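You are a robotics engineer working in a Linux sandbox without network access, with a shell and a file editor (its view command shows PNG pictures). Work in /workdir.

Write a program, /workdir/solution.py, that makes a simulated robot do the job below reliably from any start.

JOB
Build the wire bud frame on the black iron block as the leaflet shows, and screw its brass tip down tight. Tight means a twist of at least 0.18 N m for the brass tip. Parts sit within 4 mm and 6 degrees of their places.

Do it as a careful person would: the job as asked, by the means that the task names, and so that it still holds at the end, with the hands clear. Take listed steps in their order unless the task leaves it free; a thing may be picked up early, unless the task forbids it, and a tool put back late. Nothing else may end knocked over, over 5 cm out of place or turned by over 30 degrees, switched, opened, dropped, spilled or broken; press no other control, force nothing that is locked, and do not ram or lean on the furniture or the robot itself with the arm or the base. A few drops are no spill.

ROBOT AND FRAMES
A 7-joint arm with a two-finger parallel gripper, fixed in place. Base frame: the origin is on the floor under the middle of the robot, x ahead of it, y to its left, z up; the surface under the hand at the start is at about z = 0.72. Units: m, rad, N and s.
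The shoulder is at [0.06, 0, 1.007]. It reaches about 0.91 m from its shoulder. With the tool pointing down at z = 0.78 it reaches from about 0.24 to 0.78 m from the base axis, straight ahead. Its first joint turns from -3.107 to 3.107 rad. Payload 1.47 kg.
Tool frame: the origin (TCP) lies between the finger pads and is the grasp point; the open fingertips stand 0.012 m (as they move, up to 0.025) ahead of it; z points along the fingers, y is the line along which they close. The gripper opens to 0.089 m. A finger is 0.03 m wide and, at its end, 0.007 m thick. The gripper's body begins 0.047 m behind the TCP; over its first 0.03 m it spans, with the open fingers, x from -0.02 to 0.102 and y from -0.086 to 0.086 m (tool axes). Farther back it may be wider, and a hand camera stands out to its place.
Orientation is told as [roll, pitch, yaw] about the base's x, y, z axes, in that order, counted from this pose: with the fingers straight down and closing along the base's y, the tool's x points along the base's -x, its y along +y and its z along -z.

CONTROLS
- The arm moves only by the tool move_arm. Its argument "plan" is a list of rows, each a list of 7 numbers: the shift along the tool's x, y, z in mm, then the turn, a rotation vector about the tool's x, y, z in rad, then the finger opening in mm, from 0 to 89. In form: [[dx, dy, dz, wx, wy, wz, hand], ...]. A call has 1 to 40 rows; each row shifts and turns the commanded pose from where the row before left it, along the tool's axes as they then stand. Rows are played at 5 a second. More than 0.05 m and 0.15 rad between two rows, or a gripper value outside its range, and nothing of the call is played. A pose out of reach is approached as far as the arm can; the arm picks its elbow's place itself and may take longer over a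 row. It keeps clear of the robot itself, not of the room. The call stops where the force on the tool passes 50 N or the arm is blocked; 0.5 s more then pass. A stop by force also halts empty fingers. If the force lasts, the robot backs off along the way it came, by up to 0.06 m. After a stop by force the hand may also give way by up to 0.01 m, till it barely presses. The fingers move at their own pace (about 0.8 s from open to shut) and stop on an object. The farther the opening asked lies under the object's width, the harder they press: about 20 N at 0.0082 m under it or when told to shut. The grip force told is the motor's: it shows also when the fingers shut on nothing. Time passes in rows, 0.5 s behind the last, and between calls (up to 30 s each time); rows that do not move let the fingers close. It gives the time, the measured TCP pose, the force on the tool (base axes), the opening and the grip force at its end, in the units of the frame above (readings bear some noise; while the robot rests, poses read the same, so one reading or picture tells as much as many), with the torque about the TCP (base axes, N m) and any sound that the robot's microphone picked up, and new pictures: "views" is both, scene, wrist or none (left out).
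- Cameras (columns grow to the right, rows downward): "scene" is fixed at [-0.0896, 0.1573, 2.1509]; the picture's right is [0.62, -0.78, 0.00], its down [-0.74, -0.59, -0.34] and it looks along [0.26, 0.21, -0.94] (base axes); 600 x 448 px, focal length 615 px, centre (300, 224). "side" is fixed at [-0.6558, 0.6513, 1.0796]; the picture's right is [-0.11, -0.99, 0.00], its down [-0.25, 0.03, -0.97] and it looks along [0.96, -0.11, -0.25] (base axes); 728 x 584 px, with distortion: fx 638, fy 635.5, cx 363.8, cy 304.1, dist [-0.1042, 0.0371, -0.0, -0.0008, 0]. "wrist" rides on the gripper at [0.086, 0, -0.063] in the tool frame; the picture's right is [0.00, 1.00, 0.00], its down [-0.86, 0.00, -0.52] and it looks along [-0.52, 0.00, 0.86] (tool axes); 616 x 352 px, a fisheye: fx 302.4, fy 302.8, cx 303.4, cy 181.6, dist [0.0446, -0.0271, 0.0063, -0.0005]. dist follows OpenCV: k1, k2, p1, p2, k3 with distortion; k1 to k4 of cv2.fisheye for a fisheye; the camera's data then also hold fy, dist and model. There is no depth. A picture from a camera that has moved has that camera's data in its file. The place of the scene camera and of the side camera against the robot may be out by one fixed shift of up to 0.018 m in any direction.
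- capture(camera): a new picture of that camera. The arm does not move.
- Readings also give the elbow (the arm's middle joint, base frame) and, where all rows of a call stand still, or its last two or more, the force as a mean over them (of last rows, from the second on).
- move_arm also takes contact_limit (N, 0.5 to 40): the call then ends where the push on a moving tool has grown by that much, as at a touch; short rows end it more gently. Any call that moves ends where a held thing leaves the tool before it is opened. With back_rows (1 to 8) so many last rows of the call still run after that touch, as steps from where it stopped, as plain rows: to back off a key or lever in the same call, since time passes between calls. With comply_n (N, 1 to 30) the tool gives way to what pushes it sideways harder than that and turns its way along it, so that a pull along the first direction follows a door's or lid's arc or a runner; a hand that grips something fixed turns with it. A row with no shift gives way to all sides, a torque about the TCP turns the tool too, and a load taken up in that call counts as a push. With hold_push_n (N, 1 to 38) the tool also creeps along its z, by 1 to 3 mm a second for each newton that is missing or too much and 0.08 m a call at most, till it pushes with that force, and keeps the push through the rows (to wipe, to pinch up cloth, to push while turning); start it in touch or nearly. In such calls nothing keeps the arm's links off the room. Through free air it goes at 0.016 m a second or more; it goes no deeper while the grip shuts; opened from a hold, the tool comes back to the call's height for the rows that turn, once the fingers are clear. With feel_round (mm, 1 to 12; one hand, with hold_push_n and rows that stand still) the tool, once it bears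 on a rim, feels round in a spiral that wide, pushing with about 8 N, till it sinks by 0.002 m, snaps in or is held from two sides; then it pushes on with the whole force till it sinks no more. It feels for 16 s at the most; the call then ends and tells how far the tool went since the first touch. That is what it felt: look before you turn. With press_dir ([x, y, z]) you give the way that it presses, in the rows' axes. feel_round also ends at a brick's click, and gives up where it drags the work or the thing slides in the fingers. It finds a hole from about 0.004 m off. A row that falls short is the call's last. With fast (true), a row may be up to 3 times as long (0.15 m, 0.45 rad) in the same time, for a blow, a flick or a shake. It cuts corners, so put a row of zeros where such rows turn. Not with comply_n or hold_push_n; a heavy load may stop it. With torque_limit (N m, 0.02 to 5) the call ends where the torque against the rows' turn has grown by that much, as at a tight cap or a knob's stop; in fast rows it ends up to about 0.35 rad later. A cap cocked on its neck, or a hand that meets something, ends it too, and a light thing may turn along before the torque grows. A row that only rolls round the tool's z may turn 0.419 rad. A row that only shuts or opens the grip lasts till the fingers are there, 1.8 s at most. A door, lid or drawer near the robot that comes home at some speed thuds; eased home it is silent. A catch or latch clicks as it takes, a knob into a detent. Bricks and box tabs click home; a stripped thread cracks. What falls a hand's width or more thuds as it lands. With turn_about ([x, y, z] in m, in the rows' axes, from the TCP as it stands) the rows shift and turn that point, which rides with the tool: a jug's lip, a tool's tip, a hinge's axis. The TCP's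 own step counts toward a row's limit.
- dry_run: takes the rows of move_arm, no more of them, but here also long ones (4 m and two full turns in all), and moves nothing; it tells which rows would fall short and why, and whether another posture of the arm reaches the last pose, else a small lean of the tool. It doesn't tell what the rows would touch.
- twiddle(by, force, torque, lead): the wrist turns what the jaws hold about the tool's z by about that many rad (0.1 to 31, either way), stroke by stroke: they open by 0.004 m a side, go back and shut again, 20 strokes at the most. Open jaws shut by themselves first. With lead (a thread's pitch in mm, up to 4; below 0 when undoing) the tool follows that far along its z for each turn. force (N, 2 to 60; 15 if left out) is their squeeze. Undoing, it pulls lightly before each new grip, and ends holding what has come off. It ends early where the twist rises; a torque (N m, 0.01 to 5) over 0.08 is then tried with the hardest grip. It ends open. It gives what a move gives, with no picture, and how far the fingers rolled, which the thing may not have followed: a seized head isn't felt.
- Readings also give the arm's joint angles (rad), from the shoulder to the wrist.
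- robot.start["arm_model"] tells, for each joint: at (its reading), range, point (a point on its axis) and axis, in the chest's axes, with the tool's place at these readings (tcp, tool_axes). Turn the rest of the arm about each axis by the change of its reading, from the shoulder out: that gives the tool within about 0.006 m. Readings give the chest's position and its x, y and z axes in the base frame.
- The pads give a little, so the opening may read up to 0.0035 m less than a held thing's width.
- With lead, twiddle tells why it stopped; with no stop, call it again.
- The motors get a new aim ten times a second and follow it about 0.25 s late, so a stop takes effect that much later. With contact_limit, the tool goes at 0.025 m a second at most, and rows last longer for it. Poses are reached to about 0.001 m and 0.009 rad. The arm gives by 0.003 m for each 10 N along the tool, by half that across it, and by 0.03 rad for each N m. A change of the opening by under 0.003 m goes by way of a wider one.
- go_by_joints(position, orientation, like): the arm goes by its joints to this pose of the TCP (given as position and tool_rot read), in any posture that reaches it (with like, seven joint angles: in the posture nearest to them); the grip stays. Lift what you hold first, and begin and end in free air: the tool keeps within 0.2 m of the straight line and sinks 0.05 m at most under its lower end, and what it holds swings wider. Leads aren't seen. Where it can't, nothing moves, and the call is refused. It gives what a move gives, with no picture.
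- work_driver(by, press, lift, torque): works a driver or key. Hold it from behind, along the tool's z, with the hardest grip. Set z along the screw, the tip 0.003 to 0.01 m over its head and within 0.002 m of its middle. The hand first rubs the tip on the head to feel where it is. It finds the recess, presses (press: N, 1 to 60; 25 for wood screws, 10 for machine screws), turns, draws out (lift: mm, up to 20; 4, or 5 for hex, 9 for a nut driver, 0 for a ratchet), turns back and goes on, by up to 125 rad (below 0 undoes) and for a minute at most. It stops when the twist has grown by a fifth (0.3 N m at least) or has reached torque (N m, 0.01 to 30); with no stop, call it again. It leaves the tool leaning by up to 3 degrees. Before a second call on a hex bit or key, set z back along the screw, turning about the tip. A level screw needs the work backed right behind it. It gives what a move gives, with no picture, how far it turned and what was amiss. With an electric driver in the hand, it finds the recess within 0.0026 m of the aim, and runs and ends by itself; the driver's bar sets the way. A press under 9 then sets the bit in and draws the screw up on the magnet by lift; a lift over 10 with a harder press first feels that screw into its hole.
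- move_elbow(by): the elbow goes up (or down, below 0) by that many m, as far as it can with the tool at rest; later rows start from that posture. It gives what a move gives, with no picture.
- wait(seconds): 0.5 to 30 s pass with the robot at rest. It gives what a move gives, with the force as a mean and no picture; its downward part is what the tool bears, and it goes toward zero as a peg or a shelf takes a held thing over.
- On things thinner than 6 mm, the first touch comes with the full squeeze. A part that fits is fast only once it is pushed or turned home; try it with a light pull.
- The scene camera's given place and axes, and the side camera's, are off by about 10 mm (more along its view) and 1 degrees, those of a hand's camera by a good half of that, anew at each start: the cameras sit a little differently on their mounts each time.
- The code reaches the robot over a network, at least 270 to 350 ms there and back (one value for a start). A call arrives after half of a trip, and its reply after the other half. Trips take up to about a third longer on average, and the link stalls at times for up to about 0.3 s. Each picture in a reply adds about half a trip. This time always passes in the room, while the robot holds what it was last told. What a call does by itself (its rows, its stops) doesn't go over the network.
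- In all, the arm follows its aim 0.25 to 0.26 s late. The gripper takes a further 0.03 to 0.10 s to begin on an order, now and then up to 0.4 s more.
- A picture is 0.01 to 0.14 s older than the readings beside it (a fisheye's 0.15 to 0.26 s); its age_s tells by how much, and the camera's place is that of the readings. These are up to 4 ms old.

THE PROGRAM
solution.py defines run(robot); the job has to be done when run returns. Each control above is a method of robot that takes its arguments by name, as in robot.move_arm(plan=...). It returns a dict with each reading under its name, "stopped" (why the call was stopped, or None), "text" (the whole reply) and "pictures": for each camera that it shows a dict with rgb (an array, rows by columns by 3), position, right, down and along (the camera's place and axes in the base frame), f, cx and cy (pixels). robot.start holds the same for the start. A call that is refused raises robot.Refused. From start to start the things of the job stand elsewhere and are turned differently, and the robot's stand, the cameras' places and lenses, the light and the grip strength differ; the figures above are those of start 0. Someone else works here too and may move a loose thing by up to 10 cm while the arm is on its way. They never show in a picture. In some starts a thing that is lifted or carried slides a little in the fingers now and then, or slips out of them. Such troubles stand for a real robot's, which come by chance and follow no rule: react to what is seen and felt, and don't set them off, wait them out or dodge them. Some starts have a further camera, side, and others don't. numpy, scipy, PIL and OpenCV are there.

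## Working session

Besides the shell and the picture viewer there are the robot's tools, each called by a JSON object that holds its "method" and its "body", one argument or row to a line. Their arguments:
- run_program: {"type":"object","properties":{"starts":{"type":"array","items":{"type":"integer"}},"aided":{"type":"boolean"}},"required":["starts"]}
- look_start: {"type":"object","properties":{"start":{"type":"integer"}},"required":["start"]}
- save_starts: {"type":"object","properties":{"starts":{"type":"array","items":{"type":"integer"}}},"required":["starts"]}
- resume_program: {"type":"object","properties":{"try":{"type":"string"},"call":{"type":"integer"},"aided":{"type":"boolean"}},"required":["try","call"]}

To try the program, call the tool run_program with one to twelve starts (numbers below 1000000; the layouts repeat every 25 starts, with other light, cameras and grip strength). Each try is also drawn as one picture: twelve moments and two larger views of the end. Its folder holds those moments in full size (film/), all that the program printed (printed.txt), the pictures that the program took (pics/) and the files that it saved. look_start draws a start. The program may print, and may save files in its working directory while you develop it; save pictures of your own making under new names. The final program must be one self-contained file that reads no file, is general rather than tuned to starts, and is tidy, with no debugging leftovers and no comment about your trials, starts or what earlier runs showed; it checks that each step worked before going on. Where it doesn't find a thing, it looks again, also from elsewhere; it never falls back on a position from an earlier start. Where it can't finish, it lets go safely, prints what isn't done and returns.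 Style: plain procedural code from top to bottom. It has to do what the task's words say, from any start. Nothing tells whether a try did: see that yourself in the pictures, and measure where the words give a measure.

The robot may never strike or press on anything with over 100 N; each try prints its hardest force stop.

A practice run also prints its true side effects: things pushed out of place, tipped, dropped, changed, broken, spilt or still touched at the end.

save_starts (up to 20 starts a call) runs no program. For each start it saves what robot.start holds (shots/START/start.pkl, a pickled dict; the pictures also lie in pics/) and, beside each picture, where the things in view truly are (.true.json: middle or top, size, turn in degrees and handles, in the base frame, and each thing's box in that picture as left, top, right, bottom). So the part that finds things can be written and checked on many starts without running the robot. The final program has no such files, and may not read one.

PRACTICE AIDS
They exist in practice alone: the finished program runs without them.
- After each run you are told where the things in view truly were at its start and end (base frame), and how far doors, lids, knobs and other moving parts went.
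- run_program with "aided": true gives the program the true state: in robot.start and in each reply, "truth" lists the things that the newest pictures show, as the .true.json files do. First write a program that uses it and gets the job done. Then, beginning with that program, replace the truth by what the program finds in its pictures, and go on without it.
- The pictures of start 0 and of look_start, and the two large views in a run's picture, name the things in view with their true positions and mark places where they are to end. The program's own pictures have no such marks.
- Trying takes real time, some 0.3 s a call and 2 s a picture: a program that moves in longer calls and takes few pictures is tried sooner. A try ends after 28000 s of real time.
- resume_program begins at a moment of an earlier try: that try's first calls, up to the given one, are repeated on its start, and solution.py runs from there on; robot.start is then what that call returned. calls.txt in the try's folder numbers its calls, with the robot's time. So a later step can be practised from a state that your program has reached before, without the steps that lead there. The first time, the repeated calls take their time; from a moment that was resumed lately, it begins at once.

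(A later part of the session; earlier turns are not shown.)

```bash
cd /workdir && cat src/j_grip.py src/i_room.py
```

```text
# ---------------------------------------------------------------- finding a part

def refit(pictures, part, pose):
    """Refines the pose of a part; a round one counts as lying flat if that fits about as well."""
    if part is RIB:
        return fit_resting(pictures, RIB, pose, [0.001] * 3, [0.015, 0.015, 0.05])[1]
    tilt = min(0.12, 0.003 / part.radius)
    free = fit_resting(pictures, part, pose, [0.002] * 3, [tilt, tilt, 0.0])
    resting = at_height(free[1][0], ground(free[1][0] + circle(part.radius - 0.002, 0.0, 72)).max() + part.half)
    flat = fit_part(pictures, part, (resting, np.eye(3)), [0.002, 0.002, 0.0003], [0.0] * 3, rounds=8)
    note('refit', part.name, free[0], flat[0], 'tilt', np.degrees(angle_between(free[1][1][:, 2], UP)), (free[1][0] - flat[1][0]) * 1000)
    return flat[1] if flat[0] > 0.95 * free[0] else free[1]


def two_views(target, part, distance=0.33):
    """Takes two pictures of a place from well apart, along lines of sight that little stands in."""
    yaws = span(2.4, 0.4)
    poses = [viewpoint(target, distance, bearing(target) + yaw, 0.5, clear_height()) for yaw in yaws]
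    sights = np.array([unit(place + axes @ CAMERA_AT - target) for place, axes in poses])
    offsets = obstacles(part) - target
    along = offsets @ sights.T
    aside = np.sqrt(np.abs((offsets ** 2).sum(1, keepdims=True) - along ** 2))
    costs = 0.1 * ((aside < 0.03) & (along > 0.03)).sum(0) + 0.2 * np.abs(yaws)
    pairs = costs[:, None] + costs + 10 * (0.85 - np.arccos((sights @ sights.T).clip(-1, 1))).clip(0)
    pair = sorted(np.unravel_index(pairs.argmin(), pairs.shape), key=lambda index: -np.trace(S.pose[1].T @ poses[index][1]))
    return [look_from(poses[index]) for index in pair]


def confirm(part, place, half):
    """Looks closely for a part near a place, and notes its pose. Gives the pictures, or None if it is not there."""
    S.tag = 'stereo'
    pictures = two_views(place, part)
    score, pose = spot_round_part(pictures, part, place, half)
    note('stereo', part.name, score, place * 1000, pose and pose[0] * 1000, pose and pose[1][:, 2])
    if score < part.match:
        return None
    S.poses[part.name] = refit(pictures, part, pose)
    return pictures


def on_frame(part):
    """Looks for a part on the frame, and notes its pose. Gives the pictures, or None if it is not there."""
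    seat = S.block + part.seat * UP
    S.tag = 'check'
    pictures = [look_from(viewpoint(seat, 0.26, bearing(seat) + yaw, 0.55, S.block[2] + 0.30)) for yaw in (0.9, -0.9)]
    tilt = min(0.06, 0.004 / part.radius)
    fits = [fit_part(pictures, part, (seat, np.eye(3)), [0.002, 0.002, 0.004], [tilt, tilt, 0.0])]
    if fits[0][0] < 0.95 * part.match:
        fits += [fit_part(pictures, part, (seat + 0.015 * UP, axes_about(unit(UP + 0.25 * aside))), [0.005] * 3,
                          [0.1, 0.1, 0.0]) for aside in circle(1.0, 0.0, 6)[1:]]
    score, pose = best_of(fits)
    note('onframe', part.name, score, (pose[0] - seat) * 1000, np.degrees(angle_between(pose[1][:, 2], UP)))
    if score < (0.83 if pose is fits[0][1] else 1.0) * part.match:
        return None
    S.poses[part.name] = pose
    return pictures


def find_part(part):
    """Looks for a part where it was last seen, then all along the table, and notes its pose. Gives the pictures."""
    rise()
    S.opening = 10.0
    last = S.poses.pop(part.name, (None,))[0]
    places, pictures = [(on_table(outward, leftward), yaw) for outward, leftward, yaw in TABLE_SWEEP], None
    if last is not None:
        if np.linalg.norm(level(last - S.block)) < BLOCK_RADIUS:
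            pictures = on_frame(part)
        last = at_height(last, table_height() + 0.02)
        pictures = pictures or confirm(part, last, part.radius + 0.11)
        places = [(last, 0.0)] + sorted(places, key=lambda place: np.linalg.norm(place[0] - last))
    for place, yaw in places * 2:
        if pictures:
            return pictures
        S.tag = 'search'
        picture = look_from(viewpoint(place, 0.38, bearing(place) + yaw, 0.45, clear_height()))
        score, pose = spot_round_part([picture], part, place, 0.33)
        note('search', part.name, score, pose and pose[0] * 1000)
        if score > 0.9 * part.match:
            pictures = confirm(part, pose[0], part.radius + 0.05)
    raise Unfinished(f"the {part.name} was not found")


# ---------------------------------------------------------------- choosing a grip

def pinched(part):
    """Whether a part is too wide to span, and is taken by its rim."""
    return part is BAND or part is LARGE_HOOP


def open_for(width):
    return min(89.0, width + 22.0)


def can_stand(lean):
    """Whether the hand clears the table when it stands up a part that it holds with this lean."""
    return -0.55 < lean < 1.25


def grip_choices(part, centre, axis):
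    """Ways to take a round part: the point between the pads, square tool axes, a lean from these, and its cost."""
    first = unit(np.cross(axis, UP if axis[2] < 0.999 else heading(table_yaw())))
    for angle in np.arange(36) * np.pi / 18:
        closing = turn(axis * angle) @ first
        square = np.stack([np.cross(closing, -axis), closing, -axis], 1)
        if not pinched(part):
            for lean in span(3.1, 0.1):
                off = abs(lean - (0.5 if part is SMALL_HOOP else 0.0))
                yield centre, square, lean, 5 * off + (off > 0.05) * (6 if part is TIP else 1) + 8 * (not can_stand(lean))
            continue
        for side in (-1, 1):
            for outward in (0.0,) if part is BAND else (0.0, 0.1):
                awkward = 8 * (0.1 - outward) + side * closing @ heading(bearing(centre))
                for lean in span(0.6, 0.2):
                    yield (centre + side * part.radius * closing, square @ turn([side * outward, 0, 0]), lean,
                           1 + awkward + 6 * abs(lean))


def lowest_gap(places, axes, width):
    """For each tool pose, the least room under the fingertips while they shut from open to this width."""
    tips = box_points(hand_boxes(np.array([width, (width + open_for(width)) / 2, open_for(width)])))[:, 0]
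    tips = placed(places, axes, tips.reshape(-1, 3))
    return (tips[..., 2] - ground(tips, 0.003)).min(1)


def cost_of_hold(lines, places, axes, width):
    """For each tool pose, the cost of pads that cover little of the line of points that they are to bear on."""
    local = (lines - places[:, None]) @ axes
    within = np.minimum(fingertip(width) - local[..., 2], 0.013 - np.abs(local[..., 0]))
    hold = (within / 0.005).clip(0, 1).mean(1)
    return 12 * (1 - hold) ** 2 + BLOCKED * (hold < 0.15) + 20 * np.abs(local[..., 0].mean(1))


def best_grip(part, choices, width, others):
    """The cost and the tool pose of the best of some grips on a part, with the hand clear of the other points."""
    choices = [(*choice, shift) for choice in choices for shift in span(0.015, 0.005)
               if (choice[1] @ [np.sin(choice[2]), 0, np.cos(choice[2])])[2] < -0.45]
    if not choices:
        return np.inf, None
    points, squares, leans, costs, shifts = (np.array(column) for column in zip(*choices))
    axes = squares @ turn(leans[:, None] * [0, 1, 0])
    corners = points - part.reach * squares[..., 2] + shifts[:, None] * squares[..., 0]
    places = corners + np.where(leans < 0, -0.015, 0.015)[:, None] * axes[..., 0] - fingertip(width) * axes[..., 2]
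    lines = points[:, None] - np.linspace(*part.side, 5)[:, None] * squares[:, None, :, 2]
    under = lowest_gap(places, axes, width)
    clear, touching = (places + (room - under).clip(0)[:, None] * UP for room in (2.5 * MM, 0.3 * MM))
    holds = np.array([cost_of_hold(lines, clear, axes, width), cost_of_hold(lines, touching, axes, width) + 2])
    places = np.where(holds.argmin(0)[:, None], touching, clear)
    costs += holds.min(0) + BLOCKED * (stretch(places, axes) > 0.647)
    cost, best = cheapest(costs, lambda some: hindrance(places[some], axes[some], open_for(width), others))
    note('plan', part.name, width, 'cost', cost, costs[best], 'gap', lowest_gap(places[best:best + 1], axes[best:best + 1], width) * 1000, 'lean', leans[best], np.linalg.norm(lean_and_roll(places[best], axes[best])[0]), 'roll', lean_and_roll(places[best], axes[best])[1])
    return cost, (places[best], axes[best])


def plan_grip(part):
    centre, axes = S.poses[part.name]
    return best_grip(part, grip_choices(part, centre, axes[:, 2]), part.width, obstacles(part))


# ---------------------------------------------------------------- picking a part up

def hover(pose, height):
    """Goes to a height over a pose, from above unless the tool is nearly there, and takes a picture."""
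    place, axes = within_reach(pose[0] + height * UP, pose[1], 0.645)
    if np.linalg.norm(level(place - S.pose[0])) > 0.03 or np.linalg.norm(turn_of(S.pose[1].T @ axes)) > 0.3:
        rise()
        play(arc(S.pose, within_reach(at_height(place, max(place[2], clear_height() + 0.02)), pose[1])))
        elbow_up()
    play(carry(np.zeros(3), [place], pose[1], limit=0.645), still=3, views="wrist")
    return wrist_picture()


def approach(part, pictures, plan):
    """Comes down over a part, looking on the way. Gives the tool pose of the grip, or None if the part has gone."""
    cost, grip = plan()
    for height in (0.13, 0.05, 0.05, 0.05):
        if cost >= BLOCKED:
            raise Unfinished(f"the {part.name} lies where the hand cannot take it")
        S.tag = 'hover'
        pictures = pictures + [hover(grip, height)]
        centre, axes = S.poses[part.name] = refit(pictures, part, S.poses[part.name])
        newest = match(pictures[-1:], part, centre[None], axes[None])[0]
        note('hover', part.name, newest, centre * 1000, axes[:, 2])
        if newest < 0.55 * part.match:
            return None
        before, (cost, grip) = grip, plan()
        if height < 0.1 and np.linalg.norm(turn_of(before[1].T @ grip[1])) < 0.2 and cost < BLOCKED:
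            return grip
    hover(grip, 0.05)
    return grip


def close_on(grip, width):
    """Goes down to a grip, feeling for the ground where that is near, and shuts the fingers. True if they hold."""
    place, axes = grip
    shallow = lowest_gap(place[None], axes[None], width)[0] < 2 * MM
    S.tag = 'reach'
    play(carry(np.zeros(3), [place + 0.035 * UP], axes, limit=0.645))
    play(carry(np.zeros(3), [place + 0.003 * shallow * UP], axes, limit=0.648), contact_limit=4.0)
    if shallow and not S.reply["stopped"]:
        touch_down(0.010)
    if shallow and S.reply["stopped"]:
        growth = (fingertip(width) - fingertip(S.opening)) * -axes[2, 2]
        note('touch', (reading()[0] - place) * 1000, np.array(S.reply['wrist_force']))
        move(S.pose[0] + (max(growth, 0.0) + 0.3 * MM) * UP)
    if np.linalg.norm(reading()[0] - place) > 0.005:
        note('MISSED', (reading()[0] - place) * 1000, S.reply['stopped'])
        return False
    S.tag = 'shut'
    fingers(max(0.0, width - 12), 3, views="wrist")
    note('shut', gap(), np.array(S.reply['wrist_force']), (reading()[0] - place) * 1000)
    if abs(gap() - width) < 3.3:
        return True
    fingers(open_for(width))
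    return False


def pick(part):
    """Finds a round part and grips it; gives its pose in the tool's axes."""
    for _ in range(6):
        pictures = find_part(part)
        S.opening = open_for(part.width)
        grip = approach(part, pictures, lambda: plan_grip(part))
        if grip and close_on(grip, part.width):
            centre, axes = S.poses.pop(part.name)
            middle, axis = in_tool(centre), reading()[1].T @ axes[:, 2]
            if not pinched(part):
                middle[1], axis[1] = 0.0, 0.0
            return middle, axes_about(unit(axis))
    raise Unfinished(f"the {part.name} could not be gripped")


# ---------------------------------------------------------------- holding a part

class Lost(Exception):
    """The part has left the fingers."""


def pinch_point(part, held):
    """The point of a held ring that lies between the pads."""
    return min(placed(*held, circle(part.radius, max(part.wires), 360)),
               key=lambda point: np.linalg.norm(point - [0.0, 0.0, 0.015]))


def see_held(part, held):
    """Checks that the part is still in the fingers, and measures in the newest picture how it sits there now."""
    if abs(gap() - part.width) > 3.3:
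        raise Lost
    if part is TIP:
        return held
    place, axes = reading()
    pivot, shifts = np.array([0.0, 0.0, 0.015]), [0.003, 0.0003, 0.003]
    if pinched(part):
        pivot, shifts, tilts = pinch_point(part, held), [0.004, 0.001, 0.003], [0.06, 0.04, 0.0]
        swings = [(np.sign(held[0][1]) * angle, 0, 0) for angle in np.arange(0.0, 1.5, 0.2)]
    else:
        tilts = [0.005, 0.07, 0.0]
        swings = [(0, angle, 0) for angle in ((0.0, 0.3, -0.3, 0.6, -0.6) if part is SMALL_HOOP else (0.0,))]
    pictures, fits = [wrist_picture()], []
    for guess in (swung(held, pivot, swing) for swing in swings):
        score, pose = fit_part(pictures, part, (place + axes @ guess[0], axes @ guess[1]), shifts, tilts,
                               (place + axes @ pivot, axes))
        fits.append((score - 0.06 * bool(fits), pose))
    score, (centre, turned) = best_of(fits)
    note('held', part.name, score, fits[0][0], 'moved', (in_tool(centre) - held[0]) * 1000, np.degrees(np.cross(held[1][:, 2], axes.T @ turned[:, 2])), gap())
    return (in_tool(centre), axes.T @ turned) if score > 0.3 else held


def levelled(held, yaw):
    """Tool axes that hold a part's axis upright, with the fingers closing along yaw."""
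    axis = held[1][:, 2]
    closing = unit(np.array([0.0, 1.0, 0.0]) - axis[1] * axis)
    return turn(UP * yaw) @ np.stack([closing, np.cross(axis, closing), axis])


def lift(part, held, toward):
    """Lifts the held part and carries it toward a place, short of the frame. Gives how it then sits in the fingers."""
    middle, start = held[0], where(held[0])
    away = level((start if np.linalg.norm(level(toward - S.block)) < 0.1 else toward) - S.block)
    stop = at_height(S.block + unit(away) * min(np.linalg.norm(away), 0.21), clear_height() + 0.007)
    S.tag = 'carry'
    poses = line(S.pose, holding(middle, start + 0.03 * UP, S.pose[1], 0.645), 0.01)
    poses += carry(middle, [at_height(start, stop[2])], S.pose[1], poses[-1], 0.645)
    poses += arc(poses[-1], holding(middle, stop, S.pose[1]))
    play(poses, still=3, views="wrist")
    return see_held(part, held)


def bring(part, held, place, axes):
    """Carries the lifted part over everything and lowers it to a place. Gives how it then sits in the fingers."""
    S.tag = 'bring'
    poses = arc(S.pose, holding(held[0], at_height(place, max(place[2], clear_height() + 0.007)), axes))
    play(poses + carry(held[0], [place], axes, poses[-1], 0.645), still=3, views="wrist")
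    return see_held(part, held)


def let_go(part, held):
    """Opens the fingers, draws them up and away, and notes where the part was left."""
    S.tag = 'release'
    S.poses[part.name] = where(held[0]), reading()[1] @ held[1]
    fingers(min(89.0, part.width + 12), 3)
    move(S.pose[0] + 0.03 * unit(UP - S.pose[1][:, 2]), step=0.015)
    rise()


# ---------------------------------------------------------------- what is in the way

def table_yaw():
    return (S.boards[1][1] + S.boards[-1][1]) / 2


def on_table(outward, leftward):
    """The point of the table that lies so far from the block, away from the robot and to the left."""
    return at_height(S.block + outward * heading(table_yaw()) + leftward * heading(table_yaw() + np.pi / 2),
                     table_height())


def ground(points, margin=0.0):
    """The height of the table, the boards, the block or the leaflet within margin of each point."""
    heights = BLOCK_HEIGHT * (np.linalg.norm((points - S.block)[..., :2], axis=-1) < BLOCK_RADIUS + margin)
    for side, (centre, yaw) in S.boards.items():
        outward, inward = (points - centre) @ heading(yaw), (points - centre) @ heading(yaw - side * np.pi / 2)
        boxes = ([((0, 0), BOARD_HALF, BOARD_HEIGHT)] + [(*rail, RAIL_HEIGHT) for rail in RAILS[side]]
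                 + [(holder, HOLDER_HALF, HOLDER_HEIGHT) for holder in HOLDERS])
        for middle, half, height in boxes:
            beyond = np.maximum(np.abs(outward - middle[0]) - half[0], np.abs(inward - middle[1]) - half[1])
            heights = np.maximum(heights, height * (beyond < margin))
    edge, yaw = S.leaflet
    behind, aside = (points - edge) @ heading(yaw) + margin, (points - edge) @ heading(yaw + np.pi / 2)
    under = (np.abs(aside) < LEAFLET_HALF + margin) & (behind < LEAFLET_DEPTH + 2 * margin)
    return table_height() + np.maximum(heights, under * np.minimum(behind * LEAFLET_SLOPE, LEAFLET_HEIGHT))


def standing(stand):
    """The pose of a rib that stands upright in a slot or a holder."""
    axes = turn(UP * stand.yaw)
    return stand.foot - axes @ RIB_FOOT, axes


def obstacles(but, stands=None):
    """Points on the rod, on the standing ribs and on all parts but one."""
    rod = S.block + np.linspace(0, ROD_HEIGHT, 30)[:, None, None] * UP + circle(0.004, 0.0, 3)
    ribs = [placed(*standing(stand), RIB.points) for stand in (S.slots + S.holders if stands is None else stands)
            if stand.filled]
    parts = [placed(*S.poses[part.name], part.points) for part in PARTS if part is not but and part.name in S.poses]
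    return np.vstack([*rod, *ribs, *parts])


def fingertip(opening):
    """How far the fingers' ends stand ahead of the TCP; they swing on links 55 mm long."""
    return (55 * np.sqrt(1 - ((opening - 18) / 110) ** 2) - 30.5) * MM


def hand_boxes(openings):
    """For each opening, boxes round one half of the hand: four on the finger, knuckle, body, camera, wrist."""
    side, end = openings / 2, fingertip(openings) / MM
    boxes = [(-15, side, end - 17, 15, side + 7, end), (-15, side, end - 42, 15, side + 13, end - 17),
             (-15, side, end - 58, 15, side + 20, end - 42), (-15, side, -47, 15, side + 34, end - 58),
             (-13, 0, -90, 13, np.maximum(52, side + 42), -47), (-22, 0, -90, 22, 40, -47),
             (22, 0, -100, 110, 20, -54), (-45, 0, -290, 45, 50, -90)]
    return np.stack([np.stack(np.broadcast_arrays(side, *box)[1:], -1) for box in boxes], 1) * MM


def box_points(boxes):
    """Points on each of the hand's boxes and on its mirror image."""
    parts = np.stack(np.meshgrid(np.linspace(0, 1, 5), (0, 1), (0, 1)), -1).reshape(-1, 3)
    points = boxes[..., None, :3] * (1 - parts) + boxes[..., None, 3:] * parts
    return np.concatenate([points, points * [1, -1, 1]], -2)


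def crowding(room, wanted):
    """The cost of having less room than is wanted; from BLOCKED on there is none."""
    return 3 * (1 - room / wanted).clip(0, 1) ** 2 + (room < 0) * (BLOCKED - 2000 * room)


def cost_of_points(points, places, axes, openings):
    """For each tool pose, the cost of the hand's and the forearm's nearness to some points."""
    local = (points - places[:, None]) @ axes
    local[..., 1] = np.abs(local[..., 1])
    costs = np.zeros(len(places))
    for box, wanted in zip(hand_boxes(openings).swapaxes(0, 1), HAND_ROOM):
        beyond = np.maximum(box[:, None, :3] - local, local - box[:, None, 3:])
        room = np.maximum(np.maximum(beyond[..., 0], beyond[..., 1]), beyond[..., 2]).min(1)
        costs += crowding(room - 1.5 * MM, wanted)
    return costs + crowding(cKDTree(points).query(forearm(places, axes))[0].min(1) - FOREARM_RADIUS, 0.02)


def cost_of_ground(places, axes, openings):
    """For each tool pose, the cost of the hand's and the forearm's nearness to the ground."""
    costs = np.zeros(len(places))
    for box, wanted in zip(box_points(hand_boxes(openings)).swapaxes(0, 1), HAND_ROOM):
        points = placed(places, axes, box)
        room = [(points[..., 2] - ground(points, margin)).min(1) for margin in (0.2 * wanted, wanted)]
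        costs += crowding(np.minimum(room[0], room[1].clip(0.3 * wanted)), wanted)
    arm = forearm(places, axes)
    return costs + crowding((arm[..., 2] - ground(arm, 0.04)).min(1) - FOREARM_RADIUS, 0.02)


def forearm(places, axes):
    """Points along the forearm for each tool pose, with the elbow up."""
    arm = places - SHOULDER
    across = unit(arm - axes[..., 2] * (arm * axes[..., 2]).sum(-1, keepdims=True))
    wrist = arm - 0.247 * axes[..., 2] - 0.076 * across
    reach = np.linalg.norm(wrist, axis=-1, keepdims=True)
    rise = np.arccos(np.clip((reach ** 2 + 0.351 ** 2 - 0.298 ** 2) / (2 * 0.351 * reach), -1, 1))
    upward = unit(UP - wrist * wrist[:, 2:] / reach ** 2)
    toward_elbow = np.sin(rise) * upward - np.cos(rise) * wrist / reach
    return SHOULDER + wrist[:, None] + np.linspace(0, 0.3, 7)[:, None] * toward_elbow[:, None]


def cost_of_posture(places, axes):
    """For each tool pose, the cost of a stretched arm, a twisted wrist and a long turn to get there."""
    costs = crowding(0.647 - stretch(places, axes), 0.012)
    for index, pose in enumerate(zip(places, axes)):
        lean, roll = lean_and_roll(*pose)
        inward = lean @ heading(bearing(pose[0]) + np.pi / 2)
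        costs[index] += (0.3 * abs(roll) + 5 * max(0.0, abs(roll) - 2.4) + 30 * max(0.0, inward - 0.5)
                         + 0.5 * np.linalg.norm(turn_of(S.pose[1].T @ pose[1])))
    return costs


def hindrance(places, axes, opening, points, heights=(0.03, 0.07, 0.14)):
    """For each tool pose, the cost of coming down to it from these heights, past the ground and the points."""
    points = points[np.linalg.norm(level(places.mean(0)) - points * [1, 1, 0], axis=1) < 0.5]
    stages = [(places, axes)]
    for height in heights:
        stages.append(map(np.array, zip(*(within_reach(*pose, 0.645) for pose in zip(places + height * UP, axes)))))
    openings = np.broadcast_to(opening, len(places))
    costs = [cost_of_ground(*stage, openings) + cost_of_points(points, *stage, openings) for stage in map(tuple, stages)]
    return np.max(costs, 0) + cost_of_posture(places, axes)


def cheapest(costs, further):
    """The lowest total cost among some choices, and its index; further gives the rest of the cost for some indices."""
    best, order = (np.inf, 0), np.argsort(costs)
    for batch in np.split(order, np.arange(60, len(order), 60))[:25]:
        if costs[batch[0]] >= best[0]:
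            break
        totals = costs[batch] + further(batch)
        best = min(best, (totals.min(), batch[totals.argmin()]))
    return best
```

```bash
cd /workdir && cat src/k_steps.py src/h_survey.py; cat dev/xb.py dev/dbg.py nt.sh
```

```text
# ---------------------------------------------------------------- putting a part down to take it anew

def plan_setting(part, held, places, attitudes, heights=(0.03, 0.07, 0.14)):
    """The cheapest way to hold a part at one of the places with one of the tool's axes: cost, place and axes."""
    spots, axes = (np.array(column) for column in zip(*((place, axes) for place in places for axes in attitudes)))
    others = obstacles(part)
    crowded = [crowding(np.linalg.norm((others - place)[:, :2], axis=1).min() - part.radius, 0.03)
               + 20 * ramp(stretch(place + 0.01 * UP, TOOL_DOWN), 0.62, 0.66) if len(places) > 1 else 0.0
               for place in places]
    pointing = (axes @ held[1][:, 2] * heading(bearing(S.block))).sum(1)
    costs = np.repeat(crowded, len(attitudes)) + 3 * (1 + pointing)
    cost, best = cheapest(costs, lambda some: hindrance(spots[some] - axes[some] @ held[0], axes[some],
                                                        min(89.0, part.width + 12), others, heights))
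    note('setting', part.name, cost, spots[best] * 1000, 'roll', lean_and_roll(spots[best], axes[best])[1])
    return cost, spots[best], axes[best]


def all_round(axes, count=24):
    return [turn(UP * 2 * np.pi * step / count) @ axes for step in range(count)]


def put_back_ring(ring, held):
    """Lays a ring on its own place on the board. One that hangs askew is set down on its low edge and hinged flat."""
    pivot, way = np.array([0.0, 0.0, 0.015]), np.array([0.0, 1.0, 0.0])
    if pinched(ring):
        pivot, way = pinch_point(ring, held), np.array([1.0, 0.0, 0.0])
    droop = np.arctan2(np.cross(UP, held[1][:, 2]) @ way, -held[1][2, 2])
    flat = swung(held, pivot, way * droop)
    _, home, axes = plan_setting(ring, flat, [at_home(ring)[0]], all_round(levelled(flat, table_yaw()), 4))
    low = max(placed(*held, ring.points), key=lambda point: point[2])
    hinge = home + axes @ turn(way * droop) @ (low - held[0])
    slope = np.clip(droop, -0.7, 0.7)
    first = axes @ turn(way * (droop - slope))
    bring(ring, held, hinge + first @ (held[0] - low) + 0.02 * UP, first)
    S.tag = 'hinge'
    touch_down(0.04)
    note('hinge', droop, (where(low) - hinge) * 1000)
    start = where(pivot)
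    steps = []
    for share in np.linspace(0, 1, 10):
        grip, _ = swung((start, axes), hinge, axes @ way * slope * share)
        tool = axes @ turn(way * (droop - slope) * (1 - share))
        steps.append((grip - tool @ pivot + 0.001 * UP, tool))
    play(steps, contact_limit=15.0)
    note('hinged', S.reply['stopped'], (where(flat[0]) - home) * 1000)
    let_go(ring, flat)


def put_down(part, held):
    """Puts the cup or the tip on a free part of a board: standing if the grip allows, else on its side."""
    lean = np.arctan2(held[1][0, 2], -held[1][2, 2])
    attitude, height = levelled(held, 0.0), part.half
    if not can_stand(lean):
        attitude, height = upright(0.0) @ turn([0, lean - np.sign(lean) * np.pi / 2, 0]), part.radius
    _, spot, axes = plan_setting(part, held, [on_board(*spot) + height * UP for spot in FREE_SPOTS], all_round(attitude))
    held = bring(part, held, spot + 0.015 * UP, axes)
    S.tag = 'putdown'
    move(S.pose[0] - (where(held[0])[2] - spot[2] + 0.006) * UP, contact_limit=2.0)
    note('putdown', lean, (where(held[0]) - spot) * 1000)
    let_go(part, held)


# ---------------------------------------------------------------- band, hoops, cup and tip

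def seat_of(part):
    return S.block + part.seat * UP


def seated(part):
    """Looks at the frame and tells whether a part sits in its place."""
    if not on_frame(part):
        return False
    centre, axes = S.poses[part.name]
    return np.linalg.norm(centre - seat_of(part)) < 0.005 and abs(axes[2, 2]) > np.cos(0.07 + 0.001 / part.radius)


def lower_ring(ring, held, yaw):
    """Lowers a ring over the frame onto its prongs and lets it go. False if it does not go down."""
    seat = seat_of(ring)
    for _ in range(3):
        top = S.pose
        S.tag = 'lower'
        play(carry(held[0], [at_height(seat, where(held[0])[2]), seat + 0.07 * UP], levelled(held, yaw)), still=2)
        aim(held[0], seat)
        move(S.pose[0] + (seat[2] - 0.001 - where(held[0])[2]) * UP, contact_limit=2.5, views="wrist")
        note('lowered', ring.name, (where(held[0]) - seat) * 1000, S.reply['stopped'] is not None, gap())
        if abs(gap() - ring.width) > 3.3:
            raise Lost
        if where(held[0])[2] < seat[2] + 0.012:
            let_go(ring, held)
            return True
        play(carry(np.zeros(3), [at_height(S.pose[0], top[0][2])], S.pose[1]), still=3, views="wrist")
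        held = see_held(ring, held)
    return False


def touch_stud(part, held, offset):
    """Lowers a part onto the stud, aiming so far off its axis. Gives how high over its seat the part stops."""
    seat = seat_of(part)
    S.tag = 'stud'
    aim(held[0], seat + offset)
    miss = where(held[0]) - seat
    move(S.pose[0] + (seat[2] - 0.004 - where(held[0])[2]) * UP, step=0.002, contact_limit=3.0)
    note('stud', part.name, offset[:2] * 1000, miss[:2] * 1000, where(held[0])[2] * 1000, gap())
    if abs(gap() - part.width) > 3.3:
        raise Lost
    return where(held[0])[2] - seat[2]


def feel_tip(held, yaw):
    """Sets the tip's rim on the stud's end, to learn whether it has slid in the fingers. Gives how it is held."""
    sag = touch_stud(TIP, held, 0.005 * heading(yaw)) - (ROD_HEIGHT + TIP.half - TIP.seat)
    move(S.pose[0] + 0.003 * UP, still=2, views="wrist")
    place, axes = reading()
    middle = held[0] + [0.0, 0.0, sag]
    if sag > 1.5 * MM:
        score, pose = fit_part([wrist_picture()], TIP, (where(middle), np.eye(3)), [0.002, 0.0, 0.0], [0.0] * 3,
                               (place, axes), rounds=4)
        middle = in_tool(pose[0]) if score > 0.4 else middle
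    note('feel', sag * 1000, (middle - held[0]) * 1000)
    return middle, held[1]


def onto_stud(part, held, yaw):
    """Feels for the stud with the cup or the tip; the tip's thread is started. Gives how it then is held, or None."""
    rim = S.block + (ROD_HEIGHT + part.half) * UP
    play(carry(held[0], [rim + 0.012 * UP], levelled(held, yaw), limit=0.64), still=2)
    if part is TIP:
        held = feel_tip(held, yaw)
    for attempt, (across, along) in enumerate(STUD_PROBES):
        height = touch_stud(part, held, (across * heading(yaw) + along * heading(yaw + np.pi / 2)) * MM)
        if height < (0.007 if part is CUP else 0.009) and (part is CUP or start_thread()):
            return held
        move(S.pose[0] + 0.004 * UP, still=2, views="wrist")
        if attempt % 4 == 3:
            held = see_held(part, held)
            play(carry(held[0], [rim + 0.008 * UP], levelled(held, yaw), limit=0.64), still=2)
    return None


def start_thread():
    """Turns the tip on the stud by most of a turn, under a light push. True if it then resists a pull."""
    S.tag = 'start'
    stroke = 0.14 * np.arange(1, 33)[:, None] * UP
    play([swung(S.pose, S.block, -step) for step in stroke], hold_push_n=4.0)
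    S.pose = low = reading()
    if abs(gap() - TIP.width) > 3.3:
        raise Lost
    caught = not move(low[0] + 0.009 * UP, step=MM, contact_limit=4.0)
    note('start', low[0] * 1000, caught, (reading()[0] - low[0]) * 1000)
    if caught:
        move(low[0] + 0.5 * MM * UP)
    else:
        play([swung(S.pose, S.block, step) for step in stroke], still=2)
    return caught


def screw_down():
    """Takes the started tip squarely and turns it until it is tight."""
    fingers(TIP.width + 14)
    play(arc(S.pose, (at_height(S.block, S.pose[0][2]), upright(bearing(S.block)))), still=2)
    aim(np.zeros(3), S.block)
    for _ in range(4):
        S.tag = 'screw'
        S.reply = S.robot.twiddle(by=20.0, force=15.0, torque=TWIST, lead=THREAD_PITCH)
        S.pose, S.opening = reading(), gap()
        note('twiddle', S.reply['text'].splitlines()[-3:], S.pose[0] * 1000)
        if "rose to the torque" in S.reply["text"]:
            return
        if "on nothing" in S.reply["text"]:
            break
    raise Unfinished("the brass tip does not tighten")


def fit_on_frame(part, held):
    """Sets the lifted part in its place. False, with the part still held, if that cannot be done with this grip."""
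    seat = seat_of(part)
    yaws = [bearing(seat) - np.pi / 2 + 2.2] if part is TIP else S.yaw + (np.arange(8) + 0.5) * np.pi / 4
    cost, _, axes = plan_setting(part, held, [seat], [levelled(held, yaw) for yaw in yaws], (0.03,))
    if (cost >= BLOCKED and part is not BAND) or angle_between(held[1][:, 2], -UP) > (0.05 if part is TIP else 0.85):
        return False
    yaw = angle_of(axes[:, 1])
    held = bring(part, held, S.block + (ROD_HEIGHT + 0.012 + max(part.half, 0.016 * (part in RINGS))) * UP, axes)
    if part in RINGS:
        return angle_between(held[1][:, 2], -UP) < 0.95 and lower_ring(part, held, yaw)
    held = onto_stud(part, held, yaw)
    if held is None:
        return False
    if part is TIP:
        screw_down()
    let_go(part, held)
    return True


def set_part(part):
    """Takes a ring, the cup or the tip to its place on the frame, trying anew where it is lost or badly held."""
    for _ in range(8):
        held = pick(part)
        try:
            held = lift(part, held, S.block)
            if not fit_on_frame(part, held):
                rise()
                (put_back_ring if part in RINGS else put_down)(part, held)
            elif part is CUP or seated(part):
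                return
            elif part is TIP:
                break
        except Lost:
            note('LOST', part.name, S.reply['text'].splitlines()[-1][:60], S.reply['position'])
            S.poses[part.name] = where(held[0]), np.eye(3)
    raise Unfinished(f"the {part.name} is not in its place")

# ---------------------------------------------------------------- finding the work

def find_block():
    """Looks along the table until the block shows."""
    start = bearing(S.pose[0])
    for attempt, way in enumerate((0.6 * start, 0.0, 0.6, -0.6, 1.2, -1.2, 0.3, -0.3, 0.9, -0.9)):
        target = at_height(SHOULDER + 0.56 * heading(way), 0.75)
        pose = viewpoint(target, 0.44, way, 0.5, 1.08)
        if attempt == 0:
            go_by_joints(*pose)
        picture = look_from(pose)
        score, block, yaw = spot_block(picture, target, 0.45)
        if score > 0.1:
            picture = look_from(viewpoint(block, 0.42, bearing(block), 0.35, 1.05))
            score, S.block, S.yaw = spot_block(picture, block, 0.15)
            if score > 0.15:
                return picture
    raise Unfinished("the iron block was not found")


def block_views(twist):
    """Poses all round the block, two of them leaning, from which the camera's mount can be told."""
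    way = bearing(S.block)
    poses = []
    for yaw, slant, lean in ((2.3, 0.3, 0), (1.1, 0.55, 0.4), (0, 0.1, 0), (-1.1, 0.55, -0.4), (-2.3, 0.3, 0)):
        place, axes = viewpoint(S.block, 0.36 + 0.1 * abs(lean), way + yaw + twist, slant, 1.02)
        swing = turn(heading(way) * lean)
        poses.append((S.block + swing @ (place - S.block), swing @ axes))
    return poses


def find_board(picture, side):
    """Finds one parts board roughly and takes a picture from above it."""
    score, centre, yaw = spot_board(picture, side)
    if score < 0.3:
        centre, yaw = S.block + side * 0.28 * heading(bearing(S.block) + np.pi / 2), bearing(S.block)
    for distance in (0.38, 0.44, 0.40):
        picture = look_from(viewpoint(centre, distance, yaw, 0.3, 1.02))
        score, found, turned = spot_board(picture, side)
        if score > 0.5 and np.linalg.norm(found - centre) < 0.04:
            return picture, found, turned
        if score > 0.2:
            centre, yaw = found, turned
    raise Unfinished("a parts board was not found")


def survey():
    """Finds the block and the two boards, and how the hand's camera sits on its mount."""
    move(at_height(S.pose[0], max(S.pose[0][2], 1.13)))
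    pictures = [find_block()]
    boards = {1: find_board(pictures[0], 1)}
    pictures += [look_from(pose) for pose in block_views(0.0)]
    boards[-1] = find_board(pictures[0], -1)
    pictures += [boards[1][0], boards[-1][0]]
    for twist in (0.4, -0.4, None):
        count, scatter = fit_mount(pictures)
        note('mount', count, scatter, S.mount * 1000, S.block * 1000, np.degrees(S.yaw))
        if count >= 30 and scatter < 0.4:
            break
        if twist is None:
            raise Unfinished("the block's slots could not be measured")
        pictures = [look_from(pose) for pose in block_views(twist)]
    S.boards = {}
    for side, (picture, centre, yaw) in boards.items():
        centre, yaw, agreeing = fit_board([picture], at_height(centre, table_height() + BOARD_HEIGHT), yaw)
        note('board', side, centre * 1000, np.degrees(yaw), agreeing)
        if agreeing < 60:
            raise Unfinished("a parts board could not be measured")
        S.boards[side] = (centre, yaw)
    score, S.leaflet = spot_leaflet(pictures)
    note('leaflet', score, S.leaflet[0] * 1000, np.degrees(S.leaflet[1]))
    if score < 0.3:
        S.leaflet = (on_table(0.115, 0.05), table_yaw())


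def lay_out():
    """Notes the slots, the holders with their ribs, and the rings on their rails."""
    ways = sorted(S.yaw + np.arange(8) * np.pi / 4, key=lambda way: wrap(way - bearing(S.block)))
    S.slots = [SimpleNamespace(foot=S.block + SLOT_MIDDLE * heading(way) - SLOT_DEPTH * UP, yaw=way, depth=SLOT_DEPTH,
                               filled=False) for pair in zip(ways[4:], ways[3::-1]) for way in pair]
    S.holders = [SimpleNamespace(foot=on_board(side, *holder), yaw=S.boards[side][1], filled=True,
                                 depth=HOLDER_HEIGHT - BOARD_HEIGHT) for holder in HOLDERS for side in (1, -1)]
    S.poses = {ring.name: at_home(ring) for ring in RINGS}


def at_home(ring):
    height = BOARD_HEIGHT if ring is BAND else RAIL_HEIGHT
    return at_height(on_board(*ring.home), table_height() + height + ring.half), np.eye(3)


def on_board(side, outward, inward):
    """The point of a board that lies so far from its middle, away from the robot and toward the block."""
    centre, yaw = S.boards[side]
    return centre + outward * heading(yaw) - side * inward * heading(yaw + np.pi / 2)


def T(name):
    return next((t for t in S.reply.get('truth') or [] if t['name']==name),None)
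def tn(tag,*names):
    S.tag=tag
    note(tag,np.array(S.reply['position'])*1000,'gap',gap(),'F',np.array(S.reply['wrist_force']),S.reply['stopped'],*[(np.round((np.array(T(n)["centre"])-at_height(S.block,0))*1000,1).tolist(),T(n)['tilt']) if T(n) else None for n in names])
def begin(robot):
    S.robot, S.reply, S.opening, S.mount, S.poses = robot, robot.start, 89.0, np.zeros(6), {}
    S.pose = reading()
    shape_parts(); survey(); lay_out()

import pickle as _pk
class Rec:
    def __init__(s, robot):
        s.r = robot; s.start = robot.start; s.Refused = robot.Refused; s.log = []; s.notes = []
    def __getattr__(s, n):
        f = getattr(s.r, n)
        def g(**kw):
            r = f(**kw); d = dict(r); d['call'] = (n, kw); d['tag'] = getattr(S, 'tag', None)
            import sys
            fr = sys._getframe(1); st = []
            while fr and fr.f_code.co_name != 'run' and len(st) < 8:
                st.append(fr.f_code.co_name); fr = fr.f_back
            d['stack'] = st
            d['state'] = {k: _cp.deepcopy(v) for k, v in vars(S).items() if k not in ('robot', 'reply')}
            s.log.append(d); return r
        return g
import copy as _cp
def note(*a):
    S.robot.notes.append(f"[{len(S.robot.log)}|{S.reply['time_s']:.0f}] " + ' '.join(np.array2string(x, precision=2, suppress_small=True) if isinstance(x, np.ndarray) else f'{x:.3f}' if isinstance(x, float) else str(x) for x in a))
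_run = run
def run(robot):
    R = Rec(robot)
    try:
        _run(R)
    except Exception:
        import traceback; t = traceback.format_exc(); R.notes.append(t); print(t[-400:])
    _pk.dump(R.log, open('log.pkl', 'wb')); open('notes.txt', 'w').write('\n'.join(R.notes) + '\n')
#!/bin/bash
cat /workdir/runs/$1/notes.txt | sed 's/array//g; s/  */ /g; s/stopped in row [0-9]*: the force on the tool changed.*got/TOUCH/; s/ None / /' | cut -c1-${2:-220}
```

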